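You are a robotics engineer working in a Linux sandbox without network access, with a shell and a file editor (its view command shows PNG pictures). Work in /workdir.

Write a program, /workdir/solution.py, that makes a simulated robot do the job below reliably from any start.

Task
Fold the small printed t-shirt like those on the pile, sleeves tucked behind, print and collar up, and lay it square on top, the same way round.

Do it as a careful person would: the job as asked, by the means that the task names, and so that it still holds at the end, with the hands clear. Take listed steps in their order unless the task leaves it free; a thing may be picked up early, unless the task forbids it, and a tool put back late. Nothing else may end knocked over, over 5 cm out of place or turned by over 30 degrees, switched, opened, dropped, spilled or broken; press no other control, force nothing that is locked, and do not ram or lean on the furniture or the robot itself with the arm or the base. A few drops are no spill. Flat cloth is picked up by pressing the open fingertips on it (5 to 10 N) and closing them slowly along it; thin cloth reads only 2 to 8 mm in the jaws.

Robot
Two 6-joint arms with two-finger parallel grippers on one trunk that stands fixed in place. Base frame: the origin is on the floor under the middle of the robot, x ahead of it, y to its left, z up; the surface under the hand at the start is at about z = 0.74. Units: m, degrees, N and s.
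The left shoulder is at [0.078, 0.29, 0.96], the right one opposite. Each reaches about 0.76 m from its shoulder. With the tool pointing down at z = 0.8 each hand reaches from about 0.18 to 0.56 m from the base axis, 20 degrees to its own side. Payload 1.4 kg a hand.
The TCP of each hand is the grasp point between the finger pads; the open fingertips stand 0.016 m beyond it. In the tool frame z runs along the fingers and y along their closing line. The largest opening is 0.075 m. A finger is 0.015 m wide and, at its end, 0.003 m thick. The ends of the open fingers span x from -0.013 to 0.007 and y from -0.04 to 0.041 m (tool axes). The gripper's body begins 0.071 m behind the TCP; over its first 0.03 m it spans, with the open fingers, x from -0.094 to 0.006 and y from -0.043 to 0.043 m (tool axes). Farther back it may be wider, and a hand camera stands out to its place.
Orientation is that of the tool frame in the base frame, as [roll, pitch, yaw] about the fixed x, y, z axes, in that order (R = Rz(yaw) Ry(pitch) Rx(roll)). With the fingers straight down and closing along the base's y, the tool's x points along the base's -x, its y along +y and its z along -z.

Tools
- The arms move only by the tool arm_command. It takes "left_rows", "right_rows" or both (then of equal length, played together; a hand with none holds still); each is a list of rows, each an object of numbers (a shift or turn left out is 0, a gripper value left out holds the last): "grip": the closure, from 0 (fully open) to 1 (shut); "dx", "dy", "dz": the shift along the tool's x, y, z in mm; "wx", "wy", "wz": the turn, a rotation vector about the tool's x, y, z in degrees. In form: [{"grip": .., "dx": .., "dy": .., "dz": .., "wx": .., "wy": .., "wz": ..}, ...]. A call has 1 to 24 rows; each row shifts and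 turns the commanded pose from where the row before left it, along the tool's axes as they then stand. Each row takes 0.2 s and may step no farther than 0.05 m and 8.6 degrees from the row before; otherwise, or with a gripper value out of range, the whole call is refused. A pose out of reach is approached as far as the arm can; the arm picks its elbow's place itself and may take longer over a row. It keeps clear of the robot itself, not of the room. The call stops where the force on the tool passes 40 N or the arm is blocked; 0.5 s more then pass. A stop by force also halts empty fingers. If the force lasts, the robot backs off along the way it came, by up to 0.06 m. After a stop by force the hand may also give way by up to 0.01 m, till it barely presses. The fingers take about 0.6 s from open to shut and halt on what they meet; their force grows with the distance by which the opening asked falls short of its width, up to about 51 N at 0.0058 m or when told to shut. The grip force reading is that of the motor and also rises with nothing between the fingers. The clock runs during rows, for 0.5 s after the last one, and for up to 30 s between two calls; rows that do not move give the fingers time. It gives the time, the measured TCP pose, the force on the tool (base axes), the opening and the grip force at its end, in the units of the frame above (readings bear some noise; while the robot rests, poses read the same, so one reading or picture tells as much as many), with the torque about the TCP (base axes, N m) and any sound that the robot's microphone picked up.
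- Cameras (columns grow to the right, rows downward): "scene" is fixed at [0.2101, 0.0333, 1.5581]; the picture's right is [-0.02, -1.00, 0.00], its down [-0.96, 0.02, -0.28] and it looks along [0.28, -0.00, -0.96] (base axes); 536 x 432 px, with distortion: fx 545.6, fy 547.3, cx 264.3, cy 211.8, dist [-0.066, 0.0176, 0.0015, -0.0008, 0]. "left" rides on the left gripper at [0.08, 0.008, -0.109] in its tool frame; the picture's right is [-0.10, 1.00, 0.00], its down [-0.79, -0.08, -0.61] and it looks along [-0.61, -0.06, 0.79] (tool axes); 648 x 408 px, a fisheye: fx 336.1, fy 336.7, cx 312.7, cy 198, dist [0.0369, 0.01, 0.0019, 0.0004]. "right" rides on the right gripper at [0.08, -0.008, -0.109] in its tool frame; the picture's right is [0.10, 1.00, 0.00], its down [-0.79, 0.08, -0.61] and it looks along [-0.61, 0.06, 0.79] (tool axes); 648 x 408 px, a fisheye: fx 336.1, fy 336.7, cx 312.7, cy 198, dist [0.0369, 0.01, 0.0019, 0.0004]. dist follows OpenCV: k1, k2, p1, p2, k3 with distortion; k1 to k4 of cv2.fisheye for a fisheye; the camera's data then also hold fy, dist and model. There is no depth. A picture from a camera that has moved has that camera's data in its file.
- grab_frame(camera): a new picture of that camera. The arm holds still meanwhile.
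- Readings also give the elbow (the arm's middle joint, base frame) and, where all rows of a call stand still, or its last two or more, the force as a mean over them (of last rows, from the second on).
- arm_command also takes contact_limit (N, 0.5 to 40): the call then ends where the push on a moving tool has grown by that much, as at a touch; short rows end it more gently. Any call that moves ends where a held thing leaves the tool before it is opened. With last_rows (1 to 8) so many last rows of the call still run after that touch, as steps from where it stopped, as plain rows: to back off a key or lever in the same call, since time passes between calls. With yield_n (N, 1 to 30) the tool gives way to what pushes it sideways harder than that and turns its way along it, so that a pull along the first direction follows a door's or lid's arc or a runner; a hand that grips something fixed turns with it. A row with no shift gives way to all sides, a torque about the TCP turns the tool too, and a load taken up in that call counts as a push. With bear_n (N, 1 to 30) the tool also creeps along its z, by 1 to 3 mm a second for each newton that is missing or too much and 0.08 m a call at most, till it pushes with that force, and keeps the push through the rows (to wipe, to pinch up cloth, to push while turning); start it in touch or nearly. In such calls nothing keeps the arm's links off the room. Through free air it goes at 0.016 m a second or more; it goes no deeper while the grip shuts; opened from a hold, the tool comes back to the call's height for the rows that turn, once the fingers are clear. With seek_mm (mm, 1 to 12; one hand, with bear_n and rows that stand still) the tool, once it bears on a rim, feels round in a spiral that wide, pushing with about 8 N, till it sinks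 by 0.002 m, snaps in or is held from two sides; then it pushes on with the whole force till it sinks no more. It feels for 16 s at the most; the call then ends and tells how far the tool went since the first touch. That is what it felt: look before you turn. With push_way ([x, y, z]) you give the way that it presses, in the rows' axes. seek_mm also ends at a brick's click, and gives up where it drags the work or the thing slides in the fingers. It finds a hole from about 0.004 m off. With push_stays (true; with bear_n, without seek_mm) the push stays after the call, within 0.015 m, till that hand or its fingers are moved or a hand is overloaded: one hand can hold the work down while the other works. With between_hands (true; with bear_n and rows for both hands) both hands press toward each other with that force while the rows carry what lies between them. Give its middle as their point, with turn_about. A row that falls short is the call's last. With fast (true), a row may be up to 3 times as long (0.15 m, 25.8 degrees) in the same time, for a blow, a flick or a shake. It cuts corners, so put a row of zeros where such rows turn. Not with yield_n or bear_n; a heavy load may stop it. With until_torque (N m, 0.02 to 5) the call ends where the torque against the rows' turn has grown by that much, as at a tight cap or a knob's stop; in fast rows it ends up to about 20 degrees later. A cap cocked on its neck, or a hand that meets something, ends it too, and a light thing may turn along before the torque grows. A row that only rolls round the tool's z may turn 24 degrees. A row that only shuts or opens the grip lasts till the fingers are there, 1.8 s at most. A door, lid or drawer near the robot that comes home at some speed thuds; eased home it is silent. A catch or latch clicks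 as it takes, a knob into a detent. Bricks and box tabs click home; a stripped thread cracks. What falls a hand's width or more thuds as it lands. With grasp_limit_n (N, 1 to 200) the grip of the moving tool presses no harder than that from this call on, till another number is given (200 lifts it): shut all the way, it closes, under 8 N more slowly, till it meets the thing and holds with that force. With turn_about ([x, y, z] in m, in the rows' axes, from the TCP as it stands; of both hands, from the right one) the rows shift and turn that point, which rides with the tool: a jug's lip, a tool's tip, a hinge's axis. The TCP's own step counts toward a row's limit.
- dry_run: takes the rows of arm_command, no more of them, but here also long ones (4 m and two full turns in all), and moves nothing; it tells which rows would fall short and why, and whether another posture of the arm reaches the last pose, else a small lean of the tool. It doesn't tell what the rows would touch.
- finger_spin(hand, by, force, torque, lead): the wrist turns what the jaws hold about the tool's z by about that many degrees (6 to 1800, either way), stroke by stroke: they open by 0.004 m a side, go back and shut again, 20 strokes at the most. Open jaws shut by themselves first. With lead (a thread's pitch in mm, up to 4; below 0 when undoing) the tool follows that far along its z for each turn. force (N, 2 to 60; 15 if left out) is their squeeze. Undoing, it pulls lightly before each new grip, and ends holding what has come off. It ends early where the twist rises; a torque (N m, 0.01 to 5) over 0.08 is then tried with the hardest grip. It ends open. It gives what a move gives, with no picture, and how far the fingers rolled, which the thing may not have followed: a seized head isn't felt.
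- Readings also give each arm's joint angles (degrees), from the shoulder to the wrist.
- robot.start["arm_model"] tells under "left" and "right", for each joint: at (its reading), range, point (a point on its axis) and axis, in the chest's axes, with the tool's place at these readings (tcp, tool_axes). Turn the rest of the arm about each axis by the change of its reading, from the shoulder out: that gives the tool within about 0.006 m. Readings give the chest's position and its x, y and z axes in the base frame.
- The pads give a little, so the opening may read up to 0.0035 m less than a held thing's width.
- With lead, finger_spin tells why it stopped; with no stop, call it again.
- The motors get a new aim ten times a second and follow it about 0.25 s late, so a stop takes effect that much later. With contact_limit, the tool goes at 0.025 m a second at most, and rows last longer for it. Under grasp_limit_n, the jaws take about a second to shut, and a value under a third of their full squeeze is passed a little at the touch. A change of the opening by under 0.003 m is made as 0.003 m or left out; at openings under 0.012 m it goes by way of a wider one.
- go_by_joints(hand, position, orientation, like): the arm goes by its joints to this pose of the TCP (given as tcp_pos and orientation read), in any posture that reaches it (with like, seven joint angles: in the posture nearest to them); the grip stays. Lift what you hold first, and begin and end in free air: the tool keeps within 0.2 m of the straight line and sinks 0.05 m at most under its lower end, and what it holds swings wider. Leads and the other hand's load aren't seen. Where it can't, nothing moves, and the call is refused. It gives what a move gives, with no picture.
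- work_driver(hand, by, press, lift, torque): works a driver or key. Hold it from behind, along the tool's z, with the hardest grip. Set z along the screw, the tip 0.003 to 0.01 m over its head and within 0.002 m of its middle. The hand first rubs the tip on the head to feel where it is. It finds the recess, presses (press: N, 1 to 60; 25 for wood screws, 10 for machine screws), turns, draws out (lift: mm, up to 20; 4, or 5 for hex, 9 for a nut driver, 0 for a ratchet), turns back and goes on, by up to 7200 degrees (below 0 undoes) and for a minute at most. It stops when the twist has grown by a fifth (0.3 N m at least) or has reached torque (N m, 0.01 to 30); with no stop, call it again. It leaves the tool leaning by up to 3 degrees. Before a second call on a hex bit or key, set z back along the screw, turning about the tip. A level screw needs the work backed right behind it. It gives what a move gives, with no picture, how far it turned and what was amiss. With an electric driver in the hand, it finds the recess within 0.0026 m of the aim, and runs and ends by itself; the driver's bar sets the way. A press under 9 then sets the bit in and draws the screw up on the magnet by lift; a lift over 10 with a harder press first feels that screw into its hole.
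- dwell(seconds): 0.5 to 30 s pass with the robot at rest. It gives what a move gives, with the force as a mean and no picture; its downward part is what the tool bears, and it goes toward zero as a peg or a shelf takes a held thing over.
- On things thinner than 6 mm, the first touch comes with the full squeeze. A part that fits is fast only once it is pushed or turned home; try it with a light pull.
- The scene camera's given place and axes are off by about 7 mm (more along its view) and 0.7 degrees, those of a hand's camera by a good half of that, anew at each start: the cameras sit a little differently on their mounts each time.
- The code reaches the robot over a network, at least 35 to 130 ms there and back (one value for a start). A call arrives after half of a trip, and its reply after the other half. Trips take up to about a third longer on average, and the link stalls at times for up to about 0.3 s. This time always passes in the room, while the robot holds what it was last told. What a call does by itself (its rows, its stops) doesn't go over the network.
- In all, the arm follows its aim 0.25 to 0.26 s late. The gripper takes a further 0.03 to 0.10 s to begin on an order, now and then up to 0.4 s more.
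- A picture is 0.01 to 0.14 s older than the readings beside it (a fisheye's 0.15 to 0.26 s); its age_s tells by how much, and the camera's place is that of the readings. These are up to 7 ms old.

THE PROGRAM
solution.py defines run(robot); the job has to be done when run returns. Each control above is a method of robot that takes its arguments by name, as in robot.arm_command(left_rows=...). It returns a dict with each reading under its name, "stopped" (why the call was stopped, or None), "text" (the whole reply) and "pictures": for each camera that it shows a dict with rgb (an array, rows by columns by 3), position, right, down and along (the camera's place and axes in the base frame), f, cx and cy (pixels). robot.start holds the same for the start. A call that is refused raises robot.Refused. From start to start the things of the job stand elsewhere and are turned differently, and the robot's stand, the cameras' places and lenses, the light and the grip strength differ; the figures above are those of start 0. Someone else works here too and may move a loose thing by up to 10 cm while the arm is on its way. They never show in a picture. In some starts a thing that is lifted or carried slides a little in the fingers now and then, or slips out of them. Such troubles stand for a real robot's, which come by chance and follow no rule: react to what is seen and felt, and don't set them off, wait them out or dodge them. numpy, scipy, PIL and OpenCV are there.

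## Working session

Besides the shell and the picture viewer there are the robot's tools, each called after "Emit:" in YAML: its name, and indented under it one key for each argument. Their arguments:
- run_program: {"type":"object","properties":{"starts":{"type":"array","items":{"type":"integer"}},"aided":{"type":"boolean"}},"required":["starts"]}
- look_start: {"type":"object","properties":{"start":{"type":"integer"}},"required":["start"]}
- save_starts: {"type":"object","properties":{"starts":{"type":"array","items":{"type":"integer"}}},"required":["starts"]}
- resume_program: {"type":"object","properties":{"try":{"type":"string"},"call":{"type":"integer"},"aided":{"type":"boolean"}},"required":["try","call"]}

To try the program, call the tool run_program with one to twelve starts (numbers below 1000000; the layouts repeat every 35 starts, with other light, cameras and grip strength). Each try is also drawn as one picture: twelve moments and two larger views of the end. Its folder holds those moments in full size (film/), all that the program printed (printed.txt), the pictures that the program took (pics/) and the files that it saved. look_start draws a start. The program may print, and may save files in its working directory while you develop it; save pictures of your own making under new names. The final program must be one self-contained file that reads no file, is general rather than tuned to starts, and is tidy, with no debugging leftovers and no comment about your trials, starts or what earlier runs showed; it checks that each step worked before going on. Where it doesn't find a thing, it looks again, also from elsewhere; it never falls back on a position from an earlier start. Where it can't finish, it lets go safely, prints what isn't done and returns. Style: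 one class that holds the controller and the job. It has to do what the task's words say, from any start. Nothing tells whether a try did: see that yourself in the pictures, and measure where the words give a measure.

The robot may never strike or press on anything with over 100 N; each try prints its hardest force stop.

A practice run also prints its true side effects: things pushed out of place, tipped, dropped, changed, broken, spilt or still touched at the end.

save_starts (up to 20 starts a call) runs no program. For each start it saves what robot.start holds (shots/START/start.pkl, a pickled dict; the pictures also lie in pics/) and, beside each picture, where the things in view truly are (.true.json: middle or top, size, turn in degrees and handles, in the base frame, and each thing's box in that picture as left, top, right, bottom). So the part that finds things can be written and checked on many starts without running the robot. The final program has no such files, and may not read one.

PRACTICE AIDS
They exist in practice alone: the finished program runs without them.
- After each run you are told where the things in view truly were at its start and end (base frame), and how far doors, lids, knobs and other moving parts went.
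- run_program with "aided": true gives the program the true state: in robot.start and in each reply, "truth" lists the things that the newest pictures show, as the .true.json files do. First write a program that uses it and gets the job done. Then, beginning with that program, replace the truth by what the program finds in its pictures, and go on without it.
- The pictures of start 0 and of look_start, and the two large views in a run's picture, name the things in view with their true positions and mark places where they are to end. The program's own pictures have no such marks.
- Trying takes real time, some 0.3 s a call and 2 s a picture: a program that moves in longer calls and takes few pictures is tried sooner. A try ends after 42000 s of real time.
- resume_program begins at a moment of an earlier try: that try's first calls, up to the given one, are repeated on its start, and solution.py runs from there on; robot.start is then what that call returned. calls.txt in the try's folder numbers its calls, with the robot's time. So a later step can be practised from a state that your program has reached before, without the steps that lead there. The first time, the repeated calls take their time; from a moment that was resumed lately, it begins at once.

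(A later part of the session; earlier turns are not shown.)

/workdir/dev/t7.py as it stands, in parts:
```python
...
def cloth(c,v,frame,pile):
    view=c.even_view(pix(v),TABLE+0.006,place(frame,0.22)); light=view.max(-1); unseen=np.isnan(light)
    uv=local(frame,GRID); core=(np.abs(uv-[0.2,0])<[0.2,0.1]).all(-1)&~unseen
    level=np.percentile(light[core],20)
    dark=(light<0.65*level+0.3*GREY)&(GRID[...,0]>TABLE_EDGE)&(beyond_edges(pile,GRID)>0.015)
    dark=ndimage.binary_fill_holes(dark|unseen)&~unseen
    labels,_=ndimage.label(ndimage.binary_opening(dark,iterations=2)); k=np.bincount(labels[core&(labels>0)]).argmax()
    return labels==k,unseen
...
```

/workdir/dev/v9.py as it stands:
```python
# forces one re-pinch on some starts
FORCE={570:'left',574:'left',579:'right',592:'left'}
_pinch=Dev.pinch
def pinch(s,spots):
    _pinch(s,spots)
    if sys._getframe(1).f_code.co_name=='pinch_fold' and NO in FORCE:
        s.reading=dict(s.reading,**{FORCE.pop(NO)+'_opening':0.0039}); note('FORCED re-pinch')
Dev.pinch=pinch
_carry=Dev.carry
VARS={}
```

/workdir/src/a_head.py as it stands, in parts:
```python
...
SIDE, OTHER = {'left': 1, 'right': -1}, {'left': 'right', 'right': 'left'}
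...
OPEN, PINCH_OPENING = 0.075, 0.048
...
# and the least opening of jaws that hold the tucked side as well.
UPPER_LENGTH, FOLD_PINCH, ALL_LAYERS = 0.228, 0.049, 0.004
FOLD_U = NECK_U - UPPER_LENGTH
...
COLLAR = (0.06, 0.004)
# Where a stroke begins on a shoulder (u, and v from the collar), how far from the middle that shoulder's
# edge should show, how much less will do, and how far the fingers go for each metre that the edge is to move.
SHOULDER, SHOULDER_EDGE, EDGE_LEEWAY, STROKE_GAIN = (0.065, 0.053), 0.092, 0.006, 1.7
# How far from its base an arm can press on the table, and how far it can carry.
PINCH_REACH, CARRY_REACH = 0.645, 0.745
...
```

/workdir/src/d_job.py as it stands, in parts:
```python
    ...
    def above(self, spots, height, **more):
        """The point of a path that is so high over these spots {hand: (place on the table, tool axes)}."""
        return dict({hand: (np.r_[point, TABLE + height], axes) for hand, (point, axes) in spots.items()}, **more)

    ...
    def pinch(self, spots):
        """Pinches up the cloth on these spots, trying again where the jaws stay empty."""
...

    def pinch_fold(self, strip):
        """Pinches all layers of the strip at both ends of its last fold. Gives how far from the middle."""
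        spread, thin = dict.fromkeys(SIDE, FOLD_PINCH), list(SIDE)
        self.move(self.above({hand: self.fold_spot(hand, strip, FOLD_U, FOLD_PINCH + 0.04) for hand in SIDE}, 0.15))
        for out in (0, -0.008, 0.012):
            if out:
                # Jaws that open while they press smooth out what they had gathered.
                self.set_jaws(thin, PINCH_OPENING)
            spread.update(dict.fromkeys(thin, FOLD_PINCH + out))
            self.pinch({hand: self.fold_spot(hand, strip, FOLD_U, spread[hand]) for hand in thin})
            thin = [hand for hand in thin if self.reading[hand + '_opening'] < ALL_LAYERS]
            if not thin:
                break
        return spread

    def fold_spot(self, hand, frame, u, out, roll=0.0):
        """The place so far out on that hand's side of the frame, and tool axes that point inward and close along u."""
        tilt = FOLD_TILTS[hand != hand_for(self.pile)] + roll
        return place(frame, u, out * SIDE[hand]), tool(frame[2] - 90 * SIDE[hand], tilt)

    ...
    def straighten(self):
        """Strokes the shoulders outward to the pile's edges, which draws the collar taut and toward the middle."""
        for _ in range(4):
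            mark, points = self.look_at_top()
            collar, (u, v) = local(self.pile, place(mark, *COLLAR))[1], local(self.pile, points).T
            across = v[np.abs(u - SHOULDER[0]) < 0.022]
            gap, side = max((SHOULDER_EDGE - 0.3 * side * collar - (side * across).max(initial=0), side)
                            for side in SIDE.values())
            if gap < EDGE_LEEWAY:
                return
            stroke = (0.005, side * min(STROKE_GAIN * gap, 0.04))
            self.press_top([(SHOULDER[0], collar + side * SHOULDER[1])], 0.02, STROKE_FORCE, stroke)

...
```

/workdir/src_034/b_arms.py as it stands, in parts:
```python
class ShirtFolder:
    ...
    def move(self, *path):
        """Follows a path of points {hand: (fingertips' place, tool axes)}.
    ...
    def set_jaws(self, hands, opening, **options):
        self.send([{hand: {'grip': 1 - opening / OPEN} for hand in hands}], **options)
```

View /workdir/dev/raw_sheet.png

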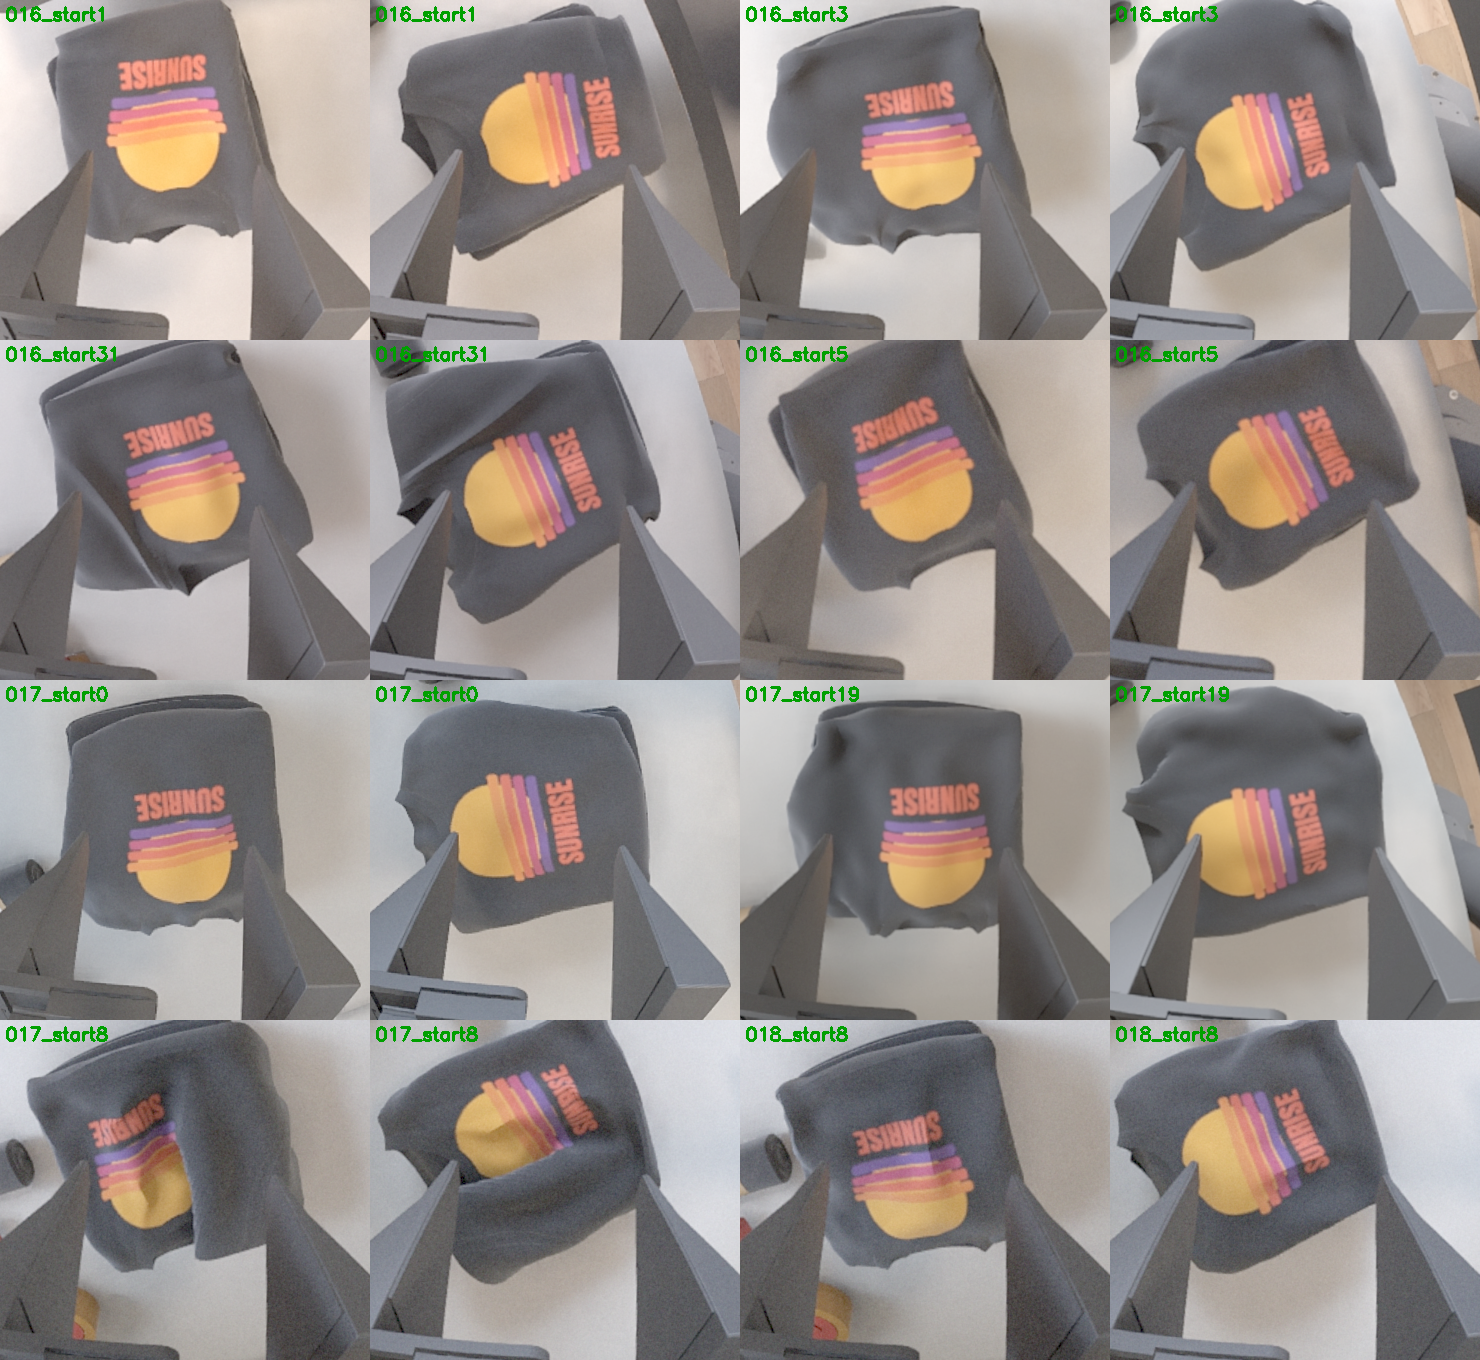

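```bash
cd /workdir && python3 - <<'E'
import re
def sub(f,a,b):
    s=open(f).read(); assert s.count(a)==1,(a,s.count(a)); open(f,'w').write(s.replace(a,b))
h,j='src/a_head.py','src/d_job.py'
sub(h,"""# Where a stroke begins on a shoulder (u, and v from the collar), how far from the middle that shoulder's
# edge should show, how much less will do, and how far the fingers go for each metre that the edge is to move.
SHOULDER, SHOULDER_EDGE, EDGE_LEEWAY, STROKE_GAIN = (0.065, 0.053), 0.092, 0.006, 1.7
""","""# Where a stroke begins on a shoulder (u, and v from the collar), how far from the middle one stroke after the other
# is to bring that shoulder's edge, how much less will do, and how much farther than the edge the fingers go.
SHOULDER, SHOULDER_EDGES, EDGE_LEEWAY, STROKE_GAIN = (0.065, 0.053), (0.1, 0.095, 0.092, 0.092), 0.006, 1.7
""")
sub(h,"0.228, 0.049, 0.004","0.228, 0.049, 0.0036")
sub(j,'''        """Strokes the shoulders outward to the pile's edges, which draws the collar taut and toward the middle."""
        for _ in range(4):
''','''        """Strokes the shoulders outward to the pile's edges, which draws the collar taut and toward the middle.

        The first strokes aim a little beyond, so as to take up all the slack.
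        """
        for edge in SHOULDER_EDGES:
''')
sub(j,'''            gap, side = max((SHOULDER_EDGE - 0.3 * side * collar - (side * across).max(initial=0), side)
                            for side in SIDE.values())
''','''            gap, side = max((edge - 0.3 * side * collar - (side * across).max(initial=0), side) for side in (1, -1))
''')
sub(j,"min(STROKE_GAIN * gap, 0.04)","min(STROKE_GAIN * gap, 0.045)")
s=open(j).read(); a=s.index("    def pinch_fold(self, strip):"); b=s.index("    def fold_spot(")
open(j,'w').write(s[:a]+'''    def pinch_fold(self, strip):
        """Pinches all layers of the strip at both ends of its last fold. Gives how far from the middle.

        Where one hand misses the tucked side, both pinch anew, so that they gather the same length of cloth.
        """
        spread = dict.fromkeys(SIDE, FOLD_PINCH)
        self.move(self.above({hand: self.fold_spot(hand, strip, FOLD_U, FOLD_PINCH + 0.04) for hand in SIDE}, 0.15))
        for next_out in (0.007, -0.005, None):
            self.pinch({hand: self.fold_spot(hand, strip, FOLD_U, spread[hand]) for hand in SIDE})
            thin = [hand for hand in SIDE if self.reading[hand + '_opening'] < ALL_LAYERS]
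            if not thin or next_out is None:
                return spread
            spread.update(dict.fromkeys(thin, FOLD_PINCH + next_out))
            self.set_jaws(SIDE, PINCH_OPENING)

'''+s[b:])
E
awk 'length>120{print FILENAME": "FNR}' src/*.py
sed -i "s/^FORCE=.*/FORCE={570:'left',579:'right',592:'left'}/; s/0.0039/0.0033/" dev/v9.py; dev/build.sh dev/v9.py && python3 dev/fake.py 570 592 2>&1 | cut -c1-300; grep -c FORCED /tmp/fake/start570/log.txt
```

```text
The shirt lies folded on the pile.
The shirt lies folded on the pile.
570 cpu 10 sim 322.1 pull34; slide0,135; slide0,-141
592 cpu 8 sim 246.8 lay_on@126 body-1; release@131 body2
1
```

```bash
cd /workdir && ls && ls src dev && wc -l src/*.py solution.py solution_034.py && cat dev/build.sh && cat dev/v9.py
```

```text
__pycache__
dev
pics
runs
shots
solution.py
solution_030.py
solution_034.py
src
src_021
src_028
src_029
src_030
src_034
start0
dev:
base.py
build.sh
cal0.py
cal1.py
cal2.py
cal3.py
cal4.py
cal5.py
cal6.py
coll.pkl
coll.py
coll2.py
devsub.py
dz.py
ed.py
edg.py
edg2.py
ends.txt
ev.py
ev2.py
evo.py
fake.py
fake_more.py
fin.py
fin2.py
flap.py
fric.py
geo.py
kin.py
lay.py
m_a.png
m_b.png
m_c.png
mkres.py
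mont.py
mont2.py
multi.py
novars.py
off.py
p1.py
p10.py
p2.py
p3.py
p4.py
p5.py
p6.py
p7.py
p8.py
p9.py
piles.py
pin.py
r1.py
r2.py
r3.py
r3a.py
raw.py
raw_sheet.png
rb.sh
reg.npy
replay.py
res_head.py
roll.py
s1.png
s2.png
sheet.png
sheet.py
shots.py
skew.py
states.py
steps.py
stiff.py
summ.py
t1.py
t10.py
t11.py
t12.py
t13.py
t14.py
t15.py
t16.py
t17.py
t18.py
t19.py
t2.py
t20.py
t21.py
t22.py
t23.py
t24.py
t25.py
t26.py
t27.py
t3.py
t4.py
t5.py
t6.py
t7.py
t8.py
t9.py
t_right_a.png
t_right_b.png
t_right_c.png
t_scene_a.png
t_scene_b.png
t_scene_c.png
tops.py
tr.py
tr2.py
v1.py
v2.py
v3.py
v4.py
v5.py
v6.py
v7.py
v8.py
v9.py
vw.py

src:
a_head.py
b_arms.py
c_eyes.py
d_job.py
z_run.py
   267 src/a_head.py
   193 src/b_arms.py
   146 src/c_eyes.py
   435 src/d_job.py
     4 src/z_run.py
  1114 solution.py
  1030 solution_034.py
  3189 total
#!/bin/bash
# build.sh [variants file]: dev build; build.sh final: the program alone
cd /workdir
if [ "$1" = final ]; then cat src/*.py > solution.py; else cat src/[a-y]*.py dev/devsub.py ${1:-dev/novars.py} > solution.py; fi
# forces one re-pinch on some starts
FORCE={570:'left',579:'right',592:'left'}
_pinch=Dev.pinch
def pinch(s,spots):
    _pinch(s,spots)
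    if sys._getframe(1).f_code.co_name=='pinch_fold' and NO in FORCE:
        s.reading=dict(s.reading,**{FORCE.pop(NO)+'_opening':0.0033}); note('FORCED re-pinch')
Dev.pinch=pinch
_carry=Dev.carry
VARS={}
```

```bash
cd /workdir && cat src/*.py | head -520
```

```text
"""Folds the small printed t-shirt and lays it on the pile of folded ones.

The shirt stays print up throughout. Both hands pinch it on a fold line, lift it and lay it down
again so that what hangs on the other side ends underneath: first one side, then the other, and
last the lower half, on the pile. There it is stroked straight and patted flat. A pile that both
hands can't reach is slid nearer for this and then back to its place.

The soft arms' errors are first measured with the hands' cameras against the flat shirt's outline.

A frame is (x, y, heading in degrees) on the table. In it, u runs toward the collar and v to the left.
"""
import contextlib
import functools
import itertools
import re

import cv2
import numpy as np
from scipy import ndimage
from scipy.spatial.transform import Rotation

SIDE, OTHER = {'left': 1, 'right': -1}, {'left': 'right', 'right': 'left'}
TABLE, TABLE_EDGE = 0.742, 0.19
UP = np.array([0.0, 0.0, 1.0])

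# The arm: joints in use, margins to their ends, friction and play (rad), stiffness (N m / rad).
JOINTS = [0, 1, 3, 4, 5, 6]
MARGIN = np.radians([[5, 5], [8, 8], [21, 6], [9, 9], [6, 6], [6, 6]])
FRICTION = np.radians([0.3, 1.0, 1.0, 1.9, 1.0, 1.3])
PLAY = np.radians([0, 0, 0, 0.35, 0.35, 0.35])
STIFFNESS = np.array([80, 80, 80, 12, 12, 12.0])
EASY_ELBOW = np.radians(38)
# How a reply tells of a row that fell short: the hand, the row and the distance.
SHORTFALL = re.compile(r'(left|right) hand out of reach.*?row (\d+).*?short by ([\d.]+) m')

# The hand: its largest opening and that before a pinch; in tool axes its fingertips, camera, sight and body's corners.
OPEN, PINCH_OPENING = 0.075, 0.048
TIP = np.array([-0.003, 0, 0.016])
LENS, SIGHT = np.array([0.08, 0, -0.109]), np.array([-0.47, 0, 0.883])
BODY = np.array([(x, side * y, z) for side in (1, -1) for x, y, z in
                 [(0.1, 0.02, -0.12), (0, 0.06, -0.055), (-0.095, 0.058, -0.06), (0, 0.04, -0.14)]])

# The left half of the flat shirt, from the middle of its hem, and of a folded one, from its centre.
FLAT_HALF = [(0, 0), (0, 0.1665), (0.26, 0.168), (0.249, 0.2045), (0.337, 0.2595), (0.346, 0.2523),
             (0.385, 0.193), (0.406, 0.153), (0.436, 0.0745), (0.441, 0.064), (0.45, 0.054),
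             (0.442, 0.041), (0.4345, 0.015), (0.4345, 0)]
FOLDED_HALF = [(-0.113, 0), (-0.11, 0.075), (-0.1, 0.084), (0.08, 0.091), (0.087, 0.087), (0.099, 0.063),
               (0.109, 0.052), (0.1, 0.036), (0.096, 0.012), (0.096, 0)]
HALF_WIDTH, PRINT_U, NECK_U = 0.1665, 0.33, 0.4345
FOLDED_LENGTH, FOLDED_WIDTH, FOLDED_THICKNESS = 0.229, 0.189, 0.021

# How far from the middle the side toward the pile and the other one are folded under at the chest (u),
# how much less for each metre toward the collar, and how high the first and the second side are lifted.
FOLD_LINES, CHEST_U, TAPER, LIFTS = (0.087, 0.075), 0.26, 0.025, (0.19, 0.155)
# Where on these lines the hem and the shoulder are pinched (u), and where the hem is best worked on (x).
HEM_U, SHOULDER_U, HEM_X = 0.022, 0.4, 0.235
# The length from the last fold to the neck, how far from the middle that fold is pinched,
# and the least opening of jaws that hold the tucked side as well.
UPPER_LENGTH, FOLD_PINCH, ALL_LAYERS = 0.228, 0.049, 0.0036
FOLD_U = NECK_U - UPPER_LENGTH
# The tilts of the hand next to the pile and of the other one at that pinch, and their roll inward after it;
# how much roll a long reach may add, and how much is taken off for each degree beyond that.
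FOLD_TILTS, FOLD_ROLLS, SPARE_ROLL, EASING = (22, 40), (23, 30), 6, 1.3
# How much lower a side that was tucked first is held by the arm that reaches across, and the other side higher.
DROOP = 0.005
# How far above the pile's top the folded shirt is pressed, and how hard to stroke it and to pat it down.
TOP_LEVEL, STROKE_FORCE, PAT_FORCE = 0.014, 2.5, 4
# Where the collar's middle lies in the frame of the print on a folded shirt.
COLLAR = (0.06, 0.004)
# Where a stroke begins on a shoulder (u, and v from the collar), how far from the middle one stroke after the other
# is to bring that shoulder's edge, how much less will do, and how much farther than the edge the fingers go.
SHOULDER, SHOULDER_EDGES, EDGE_LEEWAY, STROKE_GAIN = (0.065, 0.053), (0.1, 0.095, 0.092, 0.092), 0.006, 1.7
# How far from its base an arm can press on the table, and how far it can carry.
PINCH_REACH, CARRY_REACH = 0.645, 0.745
# Where (x) a far pile is brought, and how slanted a push from its side may be.
PILE_X, SLANT = 0.425, 0.5

# The points (x, y) of a view from above, and the brightness that the table is given in it.
CELL = 0.002
GRID = np.dstack(np.meshgrid(np.arange(0.1, 0.9, CELL), np.arange(-0.75, 0.75, CELL), indexing='ij'))
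GREY = 150

# The estimated errors, as parts of one vector. A hand's are those of its joints (6), of the arm's
# place (3) and of its camera's mount (6). THING is the frame and height of what is looked at.
SCENE, THING, JITTER = slice(0, 6), slice(6, 10), slice(10, 16)
ERRORS = {'left': slice(16, 31), 'right': slice(31, 46)}


class Trouble(Exception):
    """A step didn't work."""


class Blocked(Trouble):
    """An arm couldn't follow its rows."""


def title(step):
    return step.__name__.replace('_', ' ')


def spin(vector):
    return cv2.Rodrigues(np.asarray(vector, float))[0]


def unspin(matrix):
    return cv2.Rodrigues(matrix)[0].ravel()


def way(heading):
    return np.array([np.cos(np.radians(heading)), np.sin(np.radians(heading))])


def heading_of(vector):
    return np.degrees(np.arctan2(vector[1], vector[0]))


def place(frame, u, v=0.0):
    """Base x and y of the frame's points (u, v)."""
    return frame[:2] + np.multiply.outer(u, way(frame[2])) + np.multiply.outer(v, way(frame[2] + 90))


def local(frame, points):
    """The (u, v) of points in the frame."""
    return (points[..., :2] - frame[:2]) @ np.array([way(frame[2]), way(frame[2] + 90)]).T


def shifted(frame, u, v=0.0, turn=0.0):
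    return np.r_[place(frame, u, v), frame[2] + turn]


def hand_for(point):
    """The hand on that point's side."""
    return 'left' if point[1] > 0 else 'right'


def leaned(axes, heading, degrees):
    """Tool axes with the fingertips swung from straight down toward that heading."""
    return spin(np.r_[way(heading - 90), 0] * np.radians(degrees)) @ axes


def tool(yaw, tilt=0.0):
    """Tool axes for jaws that close across the heading yaw, with the fingers tilted along it."""
    return leaned(spin(UP * np.radians(yaw)) @ np.diag([-1.0, 1, -1]), yaw, tilt)


def whole(half):
    """The closed outline of which the left half is given."""
    return np.vstack([half, np.multiply(half[-2::-1], [1, -1])])


def edge_points(half, spacing=0.006):
    """Points along an outline and their outward normals."""
    corners, points, normals = whole(half), [], []
    for start, end in zip(corners[:-1], corners[1:]):
        along = end - start
        count = int(np.linalg.norm(along) / spacing)
        points += [start + (k + 0.5) / count * along for k in range(count)]
        normals += [np.array([-along[1], along[0]]) / np.linalg.norm(along)] * count
    return np.array(points), np.array(normals)


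def project(picture, points):
    """Pixels of points in the base frame; far outside the picture where the lens doesn't see them."""
    x, y, z = ((points - picture['position']) @ picture[axis] for axis in ('right', 'down', 'along'))
    k = picture['dist']
    if picture['model'] == 'fisheye':
        radius = np.maximum(np.hypot(x, y), 1e-9)
        angle = np.arctan2(radius, z)
        gain = angle * np.polyval([k[3], k[2], k[1], k[0], 1], angle ** 2) / radius
        column, row, seen = x * gain, y * gain, angle < 1.35
    else:
        a, b = x / np.maximum(z, 1e-3), y / np.maximum(z, 1e-3)
        square = a * a + b * b
        gain = np.polyval([k[4], k[1], k[0], 1], square)
        column = a * gain + 2 * k[2] * a * b + k[3] * (square + 2 * a * a)
        row = b * gain + k[2] * (square + 2 * b * b) + 2 * k[3] * a * b
        seen = square < 1
    pixels = np.stack([picture['f'] * column + picture['cx'], picture['fy'] * row + picture['cy']], -1)
    return np.where(seen[..., None], pixels, -1000.0)


def sample(picture, pixels):
    """The picture's colours at these pixels; NaN outside it and on a hand camera's own open fingers."""
    columns, rows = pixels[..., 0].astype('f4'), pixels[..., 1].astype('f4')
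    colours = cv2.remap(picture['smooth'], columns, rows, cv2.INTER_LINEAR, borderValue=[np.nan] * 3)
    if picture['model'] == 'fisheye':
        aside, below = np.abs(columns - picture['cx']), rows - picture['cy']
        colours[(below > 85) | (aside > 58) & (below > np.maximum(1.15 * aside - 185, -55))] = np.nan
    return colours


def top_view(picture, height):
    """The picture's colours at the points of the grid, taken to lie at that height."""
    return sample(picture, project(picture, np.dstack([GRID, np.full(GRID.shape[:2], height)])))


def filled(view, more):
    """The view from above with its gaps filled from another one."""
    return np.where(np.isnan(view), more, view)


def find_edges(picture, points, normals, reach):
    """Looks across each point's edge, within reach pixels, for a step from dark to light.

    Gives which were found, the direction looked in, and the edge's place along that direction.
    """
    pixels = project(picture, points)
    along = project(picture, points + 0.002 * np.cross(UP, normals)) - pixels
    across = along[:, ::-1] * [-1, 1] / np.maximum(np.linalg.norm(along, axis=1, keepdims=True), 1e-9)
    offsets = np.arange(-reach - 3, reach + 4.0)
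    light = sample(picture, pixels[:, None] + offsets[:, None] * across[:, None]).max(-1)
    steps = np.nan_to_num((light[:, 4:-2] - light[:, 2:-4]) * (light[:, 6:] + 8 > 1.45 * (light[:, :-6] + 8)))
    steps *= 1 - 0.5 * (offsets[3:-3] / reach) ** 2
    best = np.clip(steps.argmax(1), 1, 2 * reach - 1)
    before, peak, after = (steps[np.arange(len(best)), best + k] for k in (-1, 0, 1))
    found = (np.minimum(before, after) > 0) & (peak >= np.maximum(before, after))
    offset = best - reach + 0.5 * (before - after) / np.minimum(before - 2 * peak + after, -1e-6)
    return found & np.isfinite(light[:, reach + 3]), across, (pixels * across).sum(1) + offset


def find_prints(view):
    """The coloured prints on dark cloth that a view from above shows.

    Gives for each its frame (the yellow end is the collar's) and the cloth's brightness.
    """
    def square(side):
        return np.ones((2 * int(side / CELL / 2) + 1,) * 2, 'u1')

    view = np.nan_to_num(view)
    light = view.max(-1)
    colour = light - view.min(-1)
    vivid = (colour > 0.5 * light) & (colour > 45)
    labels, _ = ndimage.label(cv2.morphologyEx(vivid.astype('u1'), cv2.MORPH_CLOSE, square(0.02)))
    areas, prints = np.bincount(labels.ravel()) * CELL ** 2, []
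    for label in np.flatnonzero((areas > 0.002) & (areas < 0.016)):
        blob = labels == label
        inner, outer = (cv2.dilate(blob.astype('u1'), square(side)) for side in (0.02, 0.045))
        rim = (outer > inner) & (light > 0)
        if rim.any() and np.percentile(light[rim], 75) < 0.5 * np.percentile(light[blob], 75):
            warm, yellow = (np.average(GRID[blob], 0, np.maximum(view[blob, k] - view[blob, 2], 1e-3)) for k in (0, 1))
            prints.append((np.r_[warm, heading_of(yellow - warm)], np.median(light[rim])))
    return prints


def nearest_print(view, point):
    """The one of these prints that is nearest to the point, or None if none is near it."""
    prints = [(np.linalg.norm(mark[:2] - point[:2]), mark, level) for mark, level in find_prints(view)]
    distance, mark, level = min(prints, key=lambda found: found[0], default=(np.inf, None, None))
    return (mark, level) if distance < 0.14 else None


def dark_cloth(view, core, allowed):
    """The allowed cells of an evened view that the dark cloth covers which lies in the core cells."""
    light = view.max(-1)
    seen = light[core & np.isfinite(light)]
    level = np.percentile(seen, 15) if len(seen) else GREY
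    labels, _ = ndimage.label(ndimage.binary_opening((light < 0.65 * level + 0.3 * GREY) & allowed, iterations=2))
    if level > GREY / 2 or not labels[core].any():
        return np.zeros_like(core)
    return labels == np.bincount(labels[core & (labels > 0)]).argmax()


def beyond_edges(frame, points):
    """How far points lie outside a folded shirt with this frame."""
    return (np.abs(local(frame, points)) - [FOLDED_LENGTH / 2, FOLDED_WIDTH / 2]).max(-1)


class ShirtFolder:
    """The controller of the two arms, what their cameras measure, and the job."""

    def __init__(self, robot):
        self.robot, self.reading = robot, robot.start
        self.arms = {hand: self.arm_from(robot.start['arm_model'][hand]) for hand in SIDE}
        self.errors, self.doubt = np.zeros(46), np.zeros((46, 46))
        self.doubt[SCENE, SCENE] = np.diag([0.007, 0.007, 0.012, 0.012, 0.012, 0.012]) ** 2
        for hand in SIDE:
            spread = np.diag(np.r_[np.radians([0.3, 0.2, 0.25, 2.8, 1.6, 2.2]), [0.004] * 3, [0.003] * 3, [0.005] * 3])
            # The fingertips are nearly where they read in the posture of the start.
            spread[6:9, 3:6] = -self.chain(hand, self.joints(hand))[2][:3, 3:] @ spread[3:6, 3:6]
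            self.doubt[ERRORS[hand], ERRORS[hand]] = spread @ spread.T
        # The shirt's frame and the hand that takes its shoulders; the pile's frame, its top and where it belongs.
        self.shirt, self.far, self.pile, self.top, self.home = None, None, None, None, None
        # Where the hands have pinched the cloth, and the cells of the grid that the scene camera isn't trusted for.
        self.spots, self.blind = {}, np.zeros(GRID.shape[:2], bool)
        self.commanded, self.goal, self.posture, self.pressing = {}, {}, {}, {}
        self.slack = {hand: np.zeros(6) for hand in SIDE}
        self.start_from_reading(SIDE)

    # ---- The arms ----

    def arm_from(self, model):
        chest = np.array(self.reading['chest position'])
        limits = np.radians(np.array(model['range'])[JOINTS])
        axes = np.array(model['axis'])[JOINTS]
        tool_axes = spin(unspin(np.array(model['tool_axes']).T))
        return {'at': np.radians(np.array(model['at'])[JOINTS]), 'points': np.array(model['point'])[JOINTS] + chest,
                'axes': axes / np.linalg.norm(axes, axis=1, keepdims=True), 'tool': tool_axes,
                'tip': model['tcp'] + chest + tool_axes @ TIP,
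                'low': limits[:, 0] + MARGIN[:, 0], 'high': limits[:, 1] - MARGIN[:, 1]}

    def joints(self, hand):
        return np.radians(np.array(self.reading[hand + '_joint angles'])[JOINTS])

    def chain(self, hand, joints):
        """The fingertips' place, the tool's axes and their Jacobian, as the motors would read them."""
        arm = self.arms[hand]
        turn, shift, points, axes = np.eye(3), np.zeros(3), [], []
        for axis, point, angle in zip(arm['axes'], arm['points'], joints - arm['at']):
            points.append(turn @ point + shift)
            axes.append(turn @ axis)
            step = spin(axis * angle)
            turn, shift = turn @ step, shift + turn @ (point - step @ point)
        tip = turn @ arm['tip'] + shift
        return tip, turn @ arm['tool'], np.hstack([np.cross(axes, tip - points), axes]).T

    def true_chain(self, hand, joints, errors=None):
        """The same as they truly are, by the estimated errors."""
        errors = (self.errors if errors is None else errors)[ERRORS[hand]]
        tip, axes, jacobian = self.chain(hand, joints + errors[:6])
        return tip + errors[6:9], axes, jacobian

    def distance(self, hand, point):
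        """How far a point lies from the axis of that arm's base."""
        return np.linalg.norm(point[:2] - self.arms[hand]['points'][0, :2])

    def obstacles(self, point):
        """How deep a point lies in the table, the pile, the robot's stand and an arm's base, and the ways out."""
        yield TABLE + 0.026 - point[2], UP
        if self.pile is not None:
            yield min(self.top + 0.026 - point[2], 0.02 - beyond_edges(self.pile, point)), UP
        depths = np.array([0.185 - point[0], 0.46 - abs(point[1]), 0.882 - point[2]])
        face = depths.argmin()
        yield depths[face], np.eye(3)[face] * (np.sign(point[1]) if face == 1 else 1)
        out = np.array([point[0] - 0.055, point[1] - 0.3 * np.sign(point[1]), 0])
        if point[2] < 1.05:
            yield 0.085 - np.linalg.norm(out), out / np.linalg.norm(out)

    def solve(self, hand, tip, axes, joints):
        """Joint angles that put the fingertips there. The tool's axes give way to reach and obstacles."""
        low, high = self.arms[hand]['low'], self.arms[hand]['high']
        weights = np.array([1, 1, 1, 0.02, 0.02, 0.02])
        joints = np.clip(joints, low, high)
        for _ in range(60):
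            now, now_axes, jacobian = self.true_chain(hand, joints)
            misses = list(weights * np.r_[tip - now, unspin(axes @ now_axes.T)])
            slopes = list(jacobian * weights[:, None])
            if joints[2] < EASY_ELBOW:
                misses.append(0.02 * (EASY_ELBOW - joints[2]))
                slopes.append(0.02 * np.eye(6)[2])
            for lever in (BODY - TIP) @ now_axes.T:
                for depth, out in self.obstacles(now + lever):
                    if depth > 0:
                        misses.append(0.3 * depth)
                        slopes.append(0.3 * np.r_[out, np.cross(lever, out)] @ jacobian)
            misses, slopes = np.array(misses), np.array(slopes)
            free, step = np.ones(6, bool), np.zeros(6)
            while free.any():
                part = slopes[:, free]
                step[free] = np.linalg.solve(part.T @ part + 1e-4 * np.eye(free.sum()),
                                             part.T @ (misses - slopes[:, ~free] @ step[~free]))
                beyond = free & ((joints + step < low) | (joints + step > high))
                if not beyond.any():
                    break
                step[beyond] = (np.clip(joints + step, low, high) - joints)[beyond]
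                free &= ~beyond
            size = np.abs(step).max()
            joints = np.clip(joints + step * min(1, 0.25 / max(size, 1e-9)), low, high)
            if size < 4e-4:
                break
        return joints

    def forced_turn(self, hand, tip, axes):
        """The turn from these tool axes to the nearest that the hand can have with its fingertips there."""
        return unspin(self.true_chain(hand, self.solve(hand, tip, axes, self.posture[hand]))[1] @ axes.T)

    def start_from_reading(self, hands):
        """Takes the measured poses as the commanded ones, as the robot does after a stop."""
        for hand in hands:
            axes = Rotation.from_euler('xyz', self.reading[hand + '_orientation'], degrees=True).as_matrix()
            self.commanded[hand] = (np.array(self.reading[hand + '_tcp_pos']), axes)
            self.posture[hand], self.pressing[hand] = self.joints(hand), 0.0
            self.goal[hand] = self.true_chain(hand, self.posture[hand])[:2]

    def aim(self, hand, tip, axes, press):
        """The TCP pose to command so that the soft joints come to rest there, pressing down so hard."""
        joints = self.solve(hand, tip, axes, self.posture[hand])
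        lever = self.true_chain(hand, joints)[2][2]
        give = -lever / STIFFNESS * min(press, 0.042 / (lever ** 2 / STIFFNESS).sum())
        moved = joints - self.posture[hand] + (give if press > self.pressing[hand] else 0)
        self.slack[hand] = np.clip(self.slack[hand] + moved / np.radians(0.8), -1, 1)
        self.posture[hand], self.pressing[hand] = joints, press
        tip, axes, _ = self.chain(hand, joints + (FRICTION + PLAY) * self.slack[hand] + give)
        return tip - axes @ TIP, axes

    def rows_to(self, hands, point):
        """The rows that take these hands from their goals to a point of a path, each with the poses it leads to."""
        start = {hand: self.goal[hand] + (self.pressing[hand],) for hand in hands}
        self.goal.update({hand: (np.array(point[hand][0], float), point[hand][1]) for hand in hands if hand in point})
        shift = {hand: self.goal[hand][0] - start[hand][0] for hand in hands}
        turn = {hand: unspin(start[hand][1].T @ self.goal[hand][1]) for hand in hands}
        count = int(np.ceil(max([point.get('rows', 1)]
                                + [np.linalg.norm(shift[hand]) / point.get('step', 0.045) for hand in hands]
                                + [np.linalg.norm(turn[hand]) / np.radians(7) for hand in hands]) - 1e-6))
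        grip = {'grip': 1 - point['opening'] / OPEN} if 'opening' in point else {}
        for share in np.arange(1, count + 1) / count:
            steps = {}
            for hand, (tip, axes, press) in start.items():
                tcp, tcp_axes = self.aim(hand, tip + share * shift[hand], axes @ spin(share * turn[hand]),
                                         press + share * (point.get('press', 0) - press))
                steps[hand] = (tcp - self.commanded[hand][0], unspin(self.commanded[hand][1].T @ tcp_axes))
            parts = 1 + int(max(max(np.linalg.norm(move) / 0.0495, np.linalg.norm(twist) / np.radians(8.5))
                                for move, twist in steps.values()))
            for _ in range(parts):
                row = {}
                for hand, (move, twist) in steps.items():
                    tcp, axes = self.commanded[hand]
                    self.commanded[hand] = (tcp + move / parts, axes @ spin(twist / parts))
                    values = np.r_[1000 * move @ axes, np.degrees(twist)] / parts
                    row[hand] = dict(zip(('dx', 'dy', 'dz', 'wx', 'wy', 'wz'), values.tolist()), **grip)
                yield row, dict(self.commanded)

    def send(self, rows, **options):
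        """Plays rows of one or both hands."""
        try:
            self.reading = self.robot.arm_command(**{hand + '_rows': [row[hand] for row in rows] for hand in rows[0]},
                                                  **options)
            stopped = self.reading['stopped']
        except self.robot.Refused as refusal:
            stopped = str(refusal)
        if stopped:
            self.start_from_reading(SIDE)
            raise (Blocked if 'blocked' in stopped else Trouble)(stopped)

    def move(self, *path):
        """Follows a path of points {hand: (fingertips' place, tool axes)}.

        A point may also give the step (m) or least number of rows to it, the jaws' opening and a press (N).
        Where a row falls short, the path goes on to its next point if the hands have come near this one.
        """
        hands = [hand for hand in SIDE if any(hand in point for point in path)]
        before = dict(self.commanded)
        rows = [(index, *entry) for index, point in enumerate(path) for entry in self.rows_to(hands, point)]
        for call in np.array_split(range(len(rows)), -(-len(rows) // (14 if self.spots else 24))) if rows else ():
            self.send([rows[k][1] for k in call])
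            short = SHORTFALL.findall(self.reading['text'])
            if short:
                last = call[0] + int(short[0][1]) - 1
                index, _, poses = rows[last]
                self.start_from_reading(hands)
                self.commanded = poses
                for hand, _, shortfall in short:
                    tcp, axes = poses[hand]
                    back = (rows[last - 1][2] if last else before)[hand][0] - tcp
                    poses[hand] = (tcp + back * float(shortfall) / max(np.linalg.norm(back), 1e-3), axes)
                    if hand in path[index] and np.linalg.norm(self.goal[hand][0] - path[index][hand][0]) > 0.06:
                        raise Trouble(f'the {hand} hand fell short')
                return self.move(*path[index + 1:])

    def set_jaws(self, hands, opening, **options):
        self.send([{hand: {'grip': 1 - opening / OPEN} for hand in hands}], **options)
    # ---- The cameras ----

    def look(self, camera):
        picture = dict(self.robot.grab_frame(camera=camera)['pictures'][camera], name=camera)
        picture.update({key: np.array(picture[key], float) for key in ('position', 'right', 'down', 'along')})
        picture['smooth'] = cv2.GaussianBlur(picture['rgb'].astype('f4'), (0, 0), 0.9)
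        if camera in SIDE:
            picture.update(joints=self.joints(camera), play=PLAY * self.slack[camera])
        return picture

    def look_at(self, hand, target, yaw, tilt, distance):
        """A picture of the target from that hand, as near this yaw and tilt as it gets, with its camera so far off."""
        axes, back = tool(yaw, tilt), distance * SIGHT + LENS - TIP
        for _ in range(4):
            axes = spin(0.5 * self.forced_turn(hand, target - axes @ back, axes)) @ axes
        pose = {hand: (target - axes @ back, axes), 'opening': OPEN}
        self.move(pose, dict(pose, rows=2))
        return self.look(hand)

    def corrected(self, picture, errors=None):
        """The picture with its camera's place and axes put right by the estimated errors."""
        errors = self.errors if errors is None else errors
        if picture['name'] in SIDE:
            hand, mount = picture['name'], errors[ERRORS[picture['name']]][9:]
            read_tip, read_axes, _ = self.chain(hand, picture['joints'])
            tip, axes, _ = self.true_chain(hand, picture['joints'] - picture['play'] + errors[JITTER], errors)
            position = tip + axes @ (read_axes.T @ (picture['position'] - read_tip) + mount[:3])
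            turn = axes @ spin(mount[3:]) @ read_axes.T
        else:
            position, turn = picture['position'] + errors[SCENE][:3], spin(errors[SCENE][3:])
        return dict(picture, position=position, **{axis: turn @ picture[axis] for axis in ('right', 'down', 'along')})

    def expect(self, frame, height, spread):
        """Makes a new thing the one that is looked at, with the spread of its x, y, heading and height."""
        self.errors[THING] = np.r_[frame, height]
        self.doubt[THING], self.doubt[:, THING] = 0, 0
        self.doubt[THING, THING] = np.diag(spread) ** 2

    def align(self, picture, half, thick=False):
        """Refines the thing's frame and the errors by its outline in the picture; tells whether that fitted.

        Of a thick thing only the edges count whose sides face away from the camera.
        """
        def laid(errors):
            frame, height = errors[THING][:3], errors[THING][3]
            return np.c_[place(frame, *outline.T), np.full(len(outline), height)]

        def offsets(errors):
            return ((project(self.corrected(picture, errors), laid(errors)) * across).sum(1) - edges)[found]

        outline, normals = edge_points(half)
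        doubt = self.doubt.copy()
        doubt[JITTER], doubt[:, JITTER] = 0, 0
        doubt[JITTER, JITTER] = np.eye(6) * np.radians(0.25) ** 2
        prior, before = np.linalg.inv(doubt), self.errors.copy()
        before[JITTER] = 0
        errors = before.copy()
        own = np.r_[THING, JITTER, ERRORS[picture['name']]] if picture['name'] in SIDE else np.r_[THING, SCENE]
        for reach in (45, 35, 25, 15, 8, 5, 4):
            view, points = self.corrected(picture, errors), laid(errors)
```

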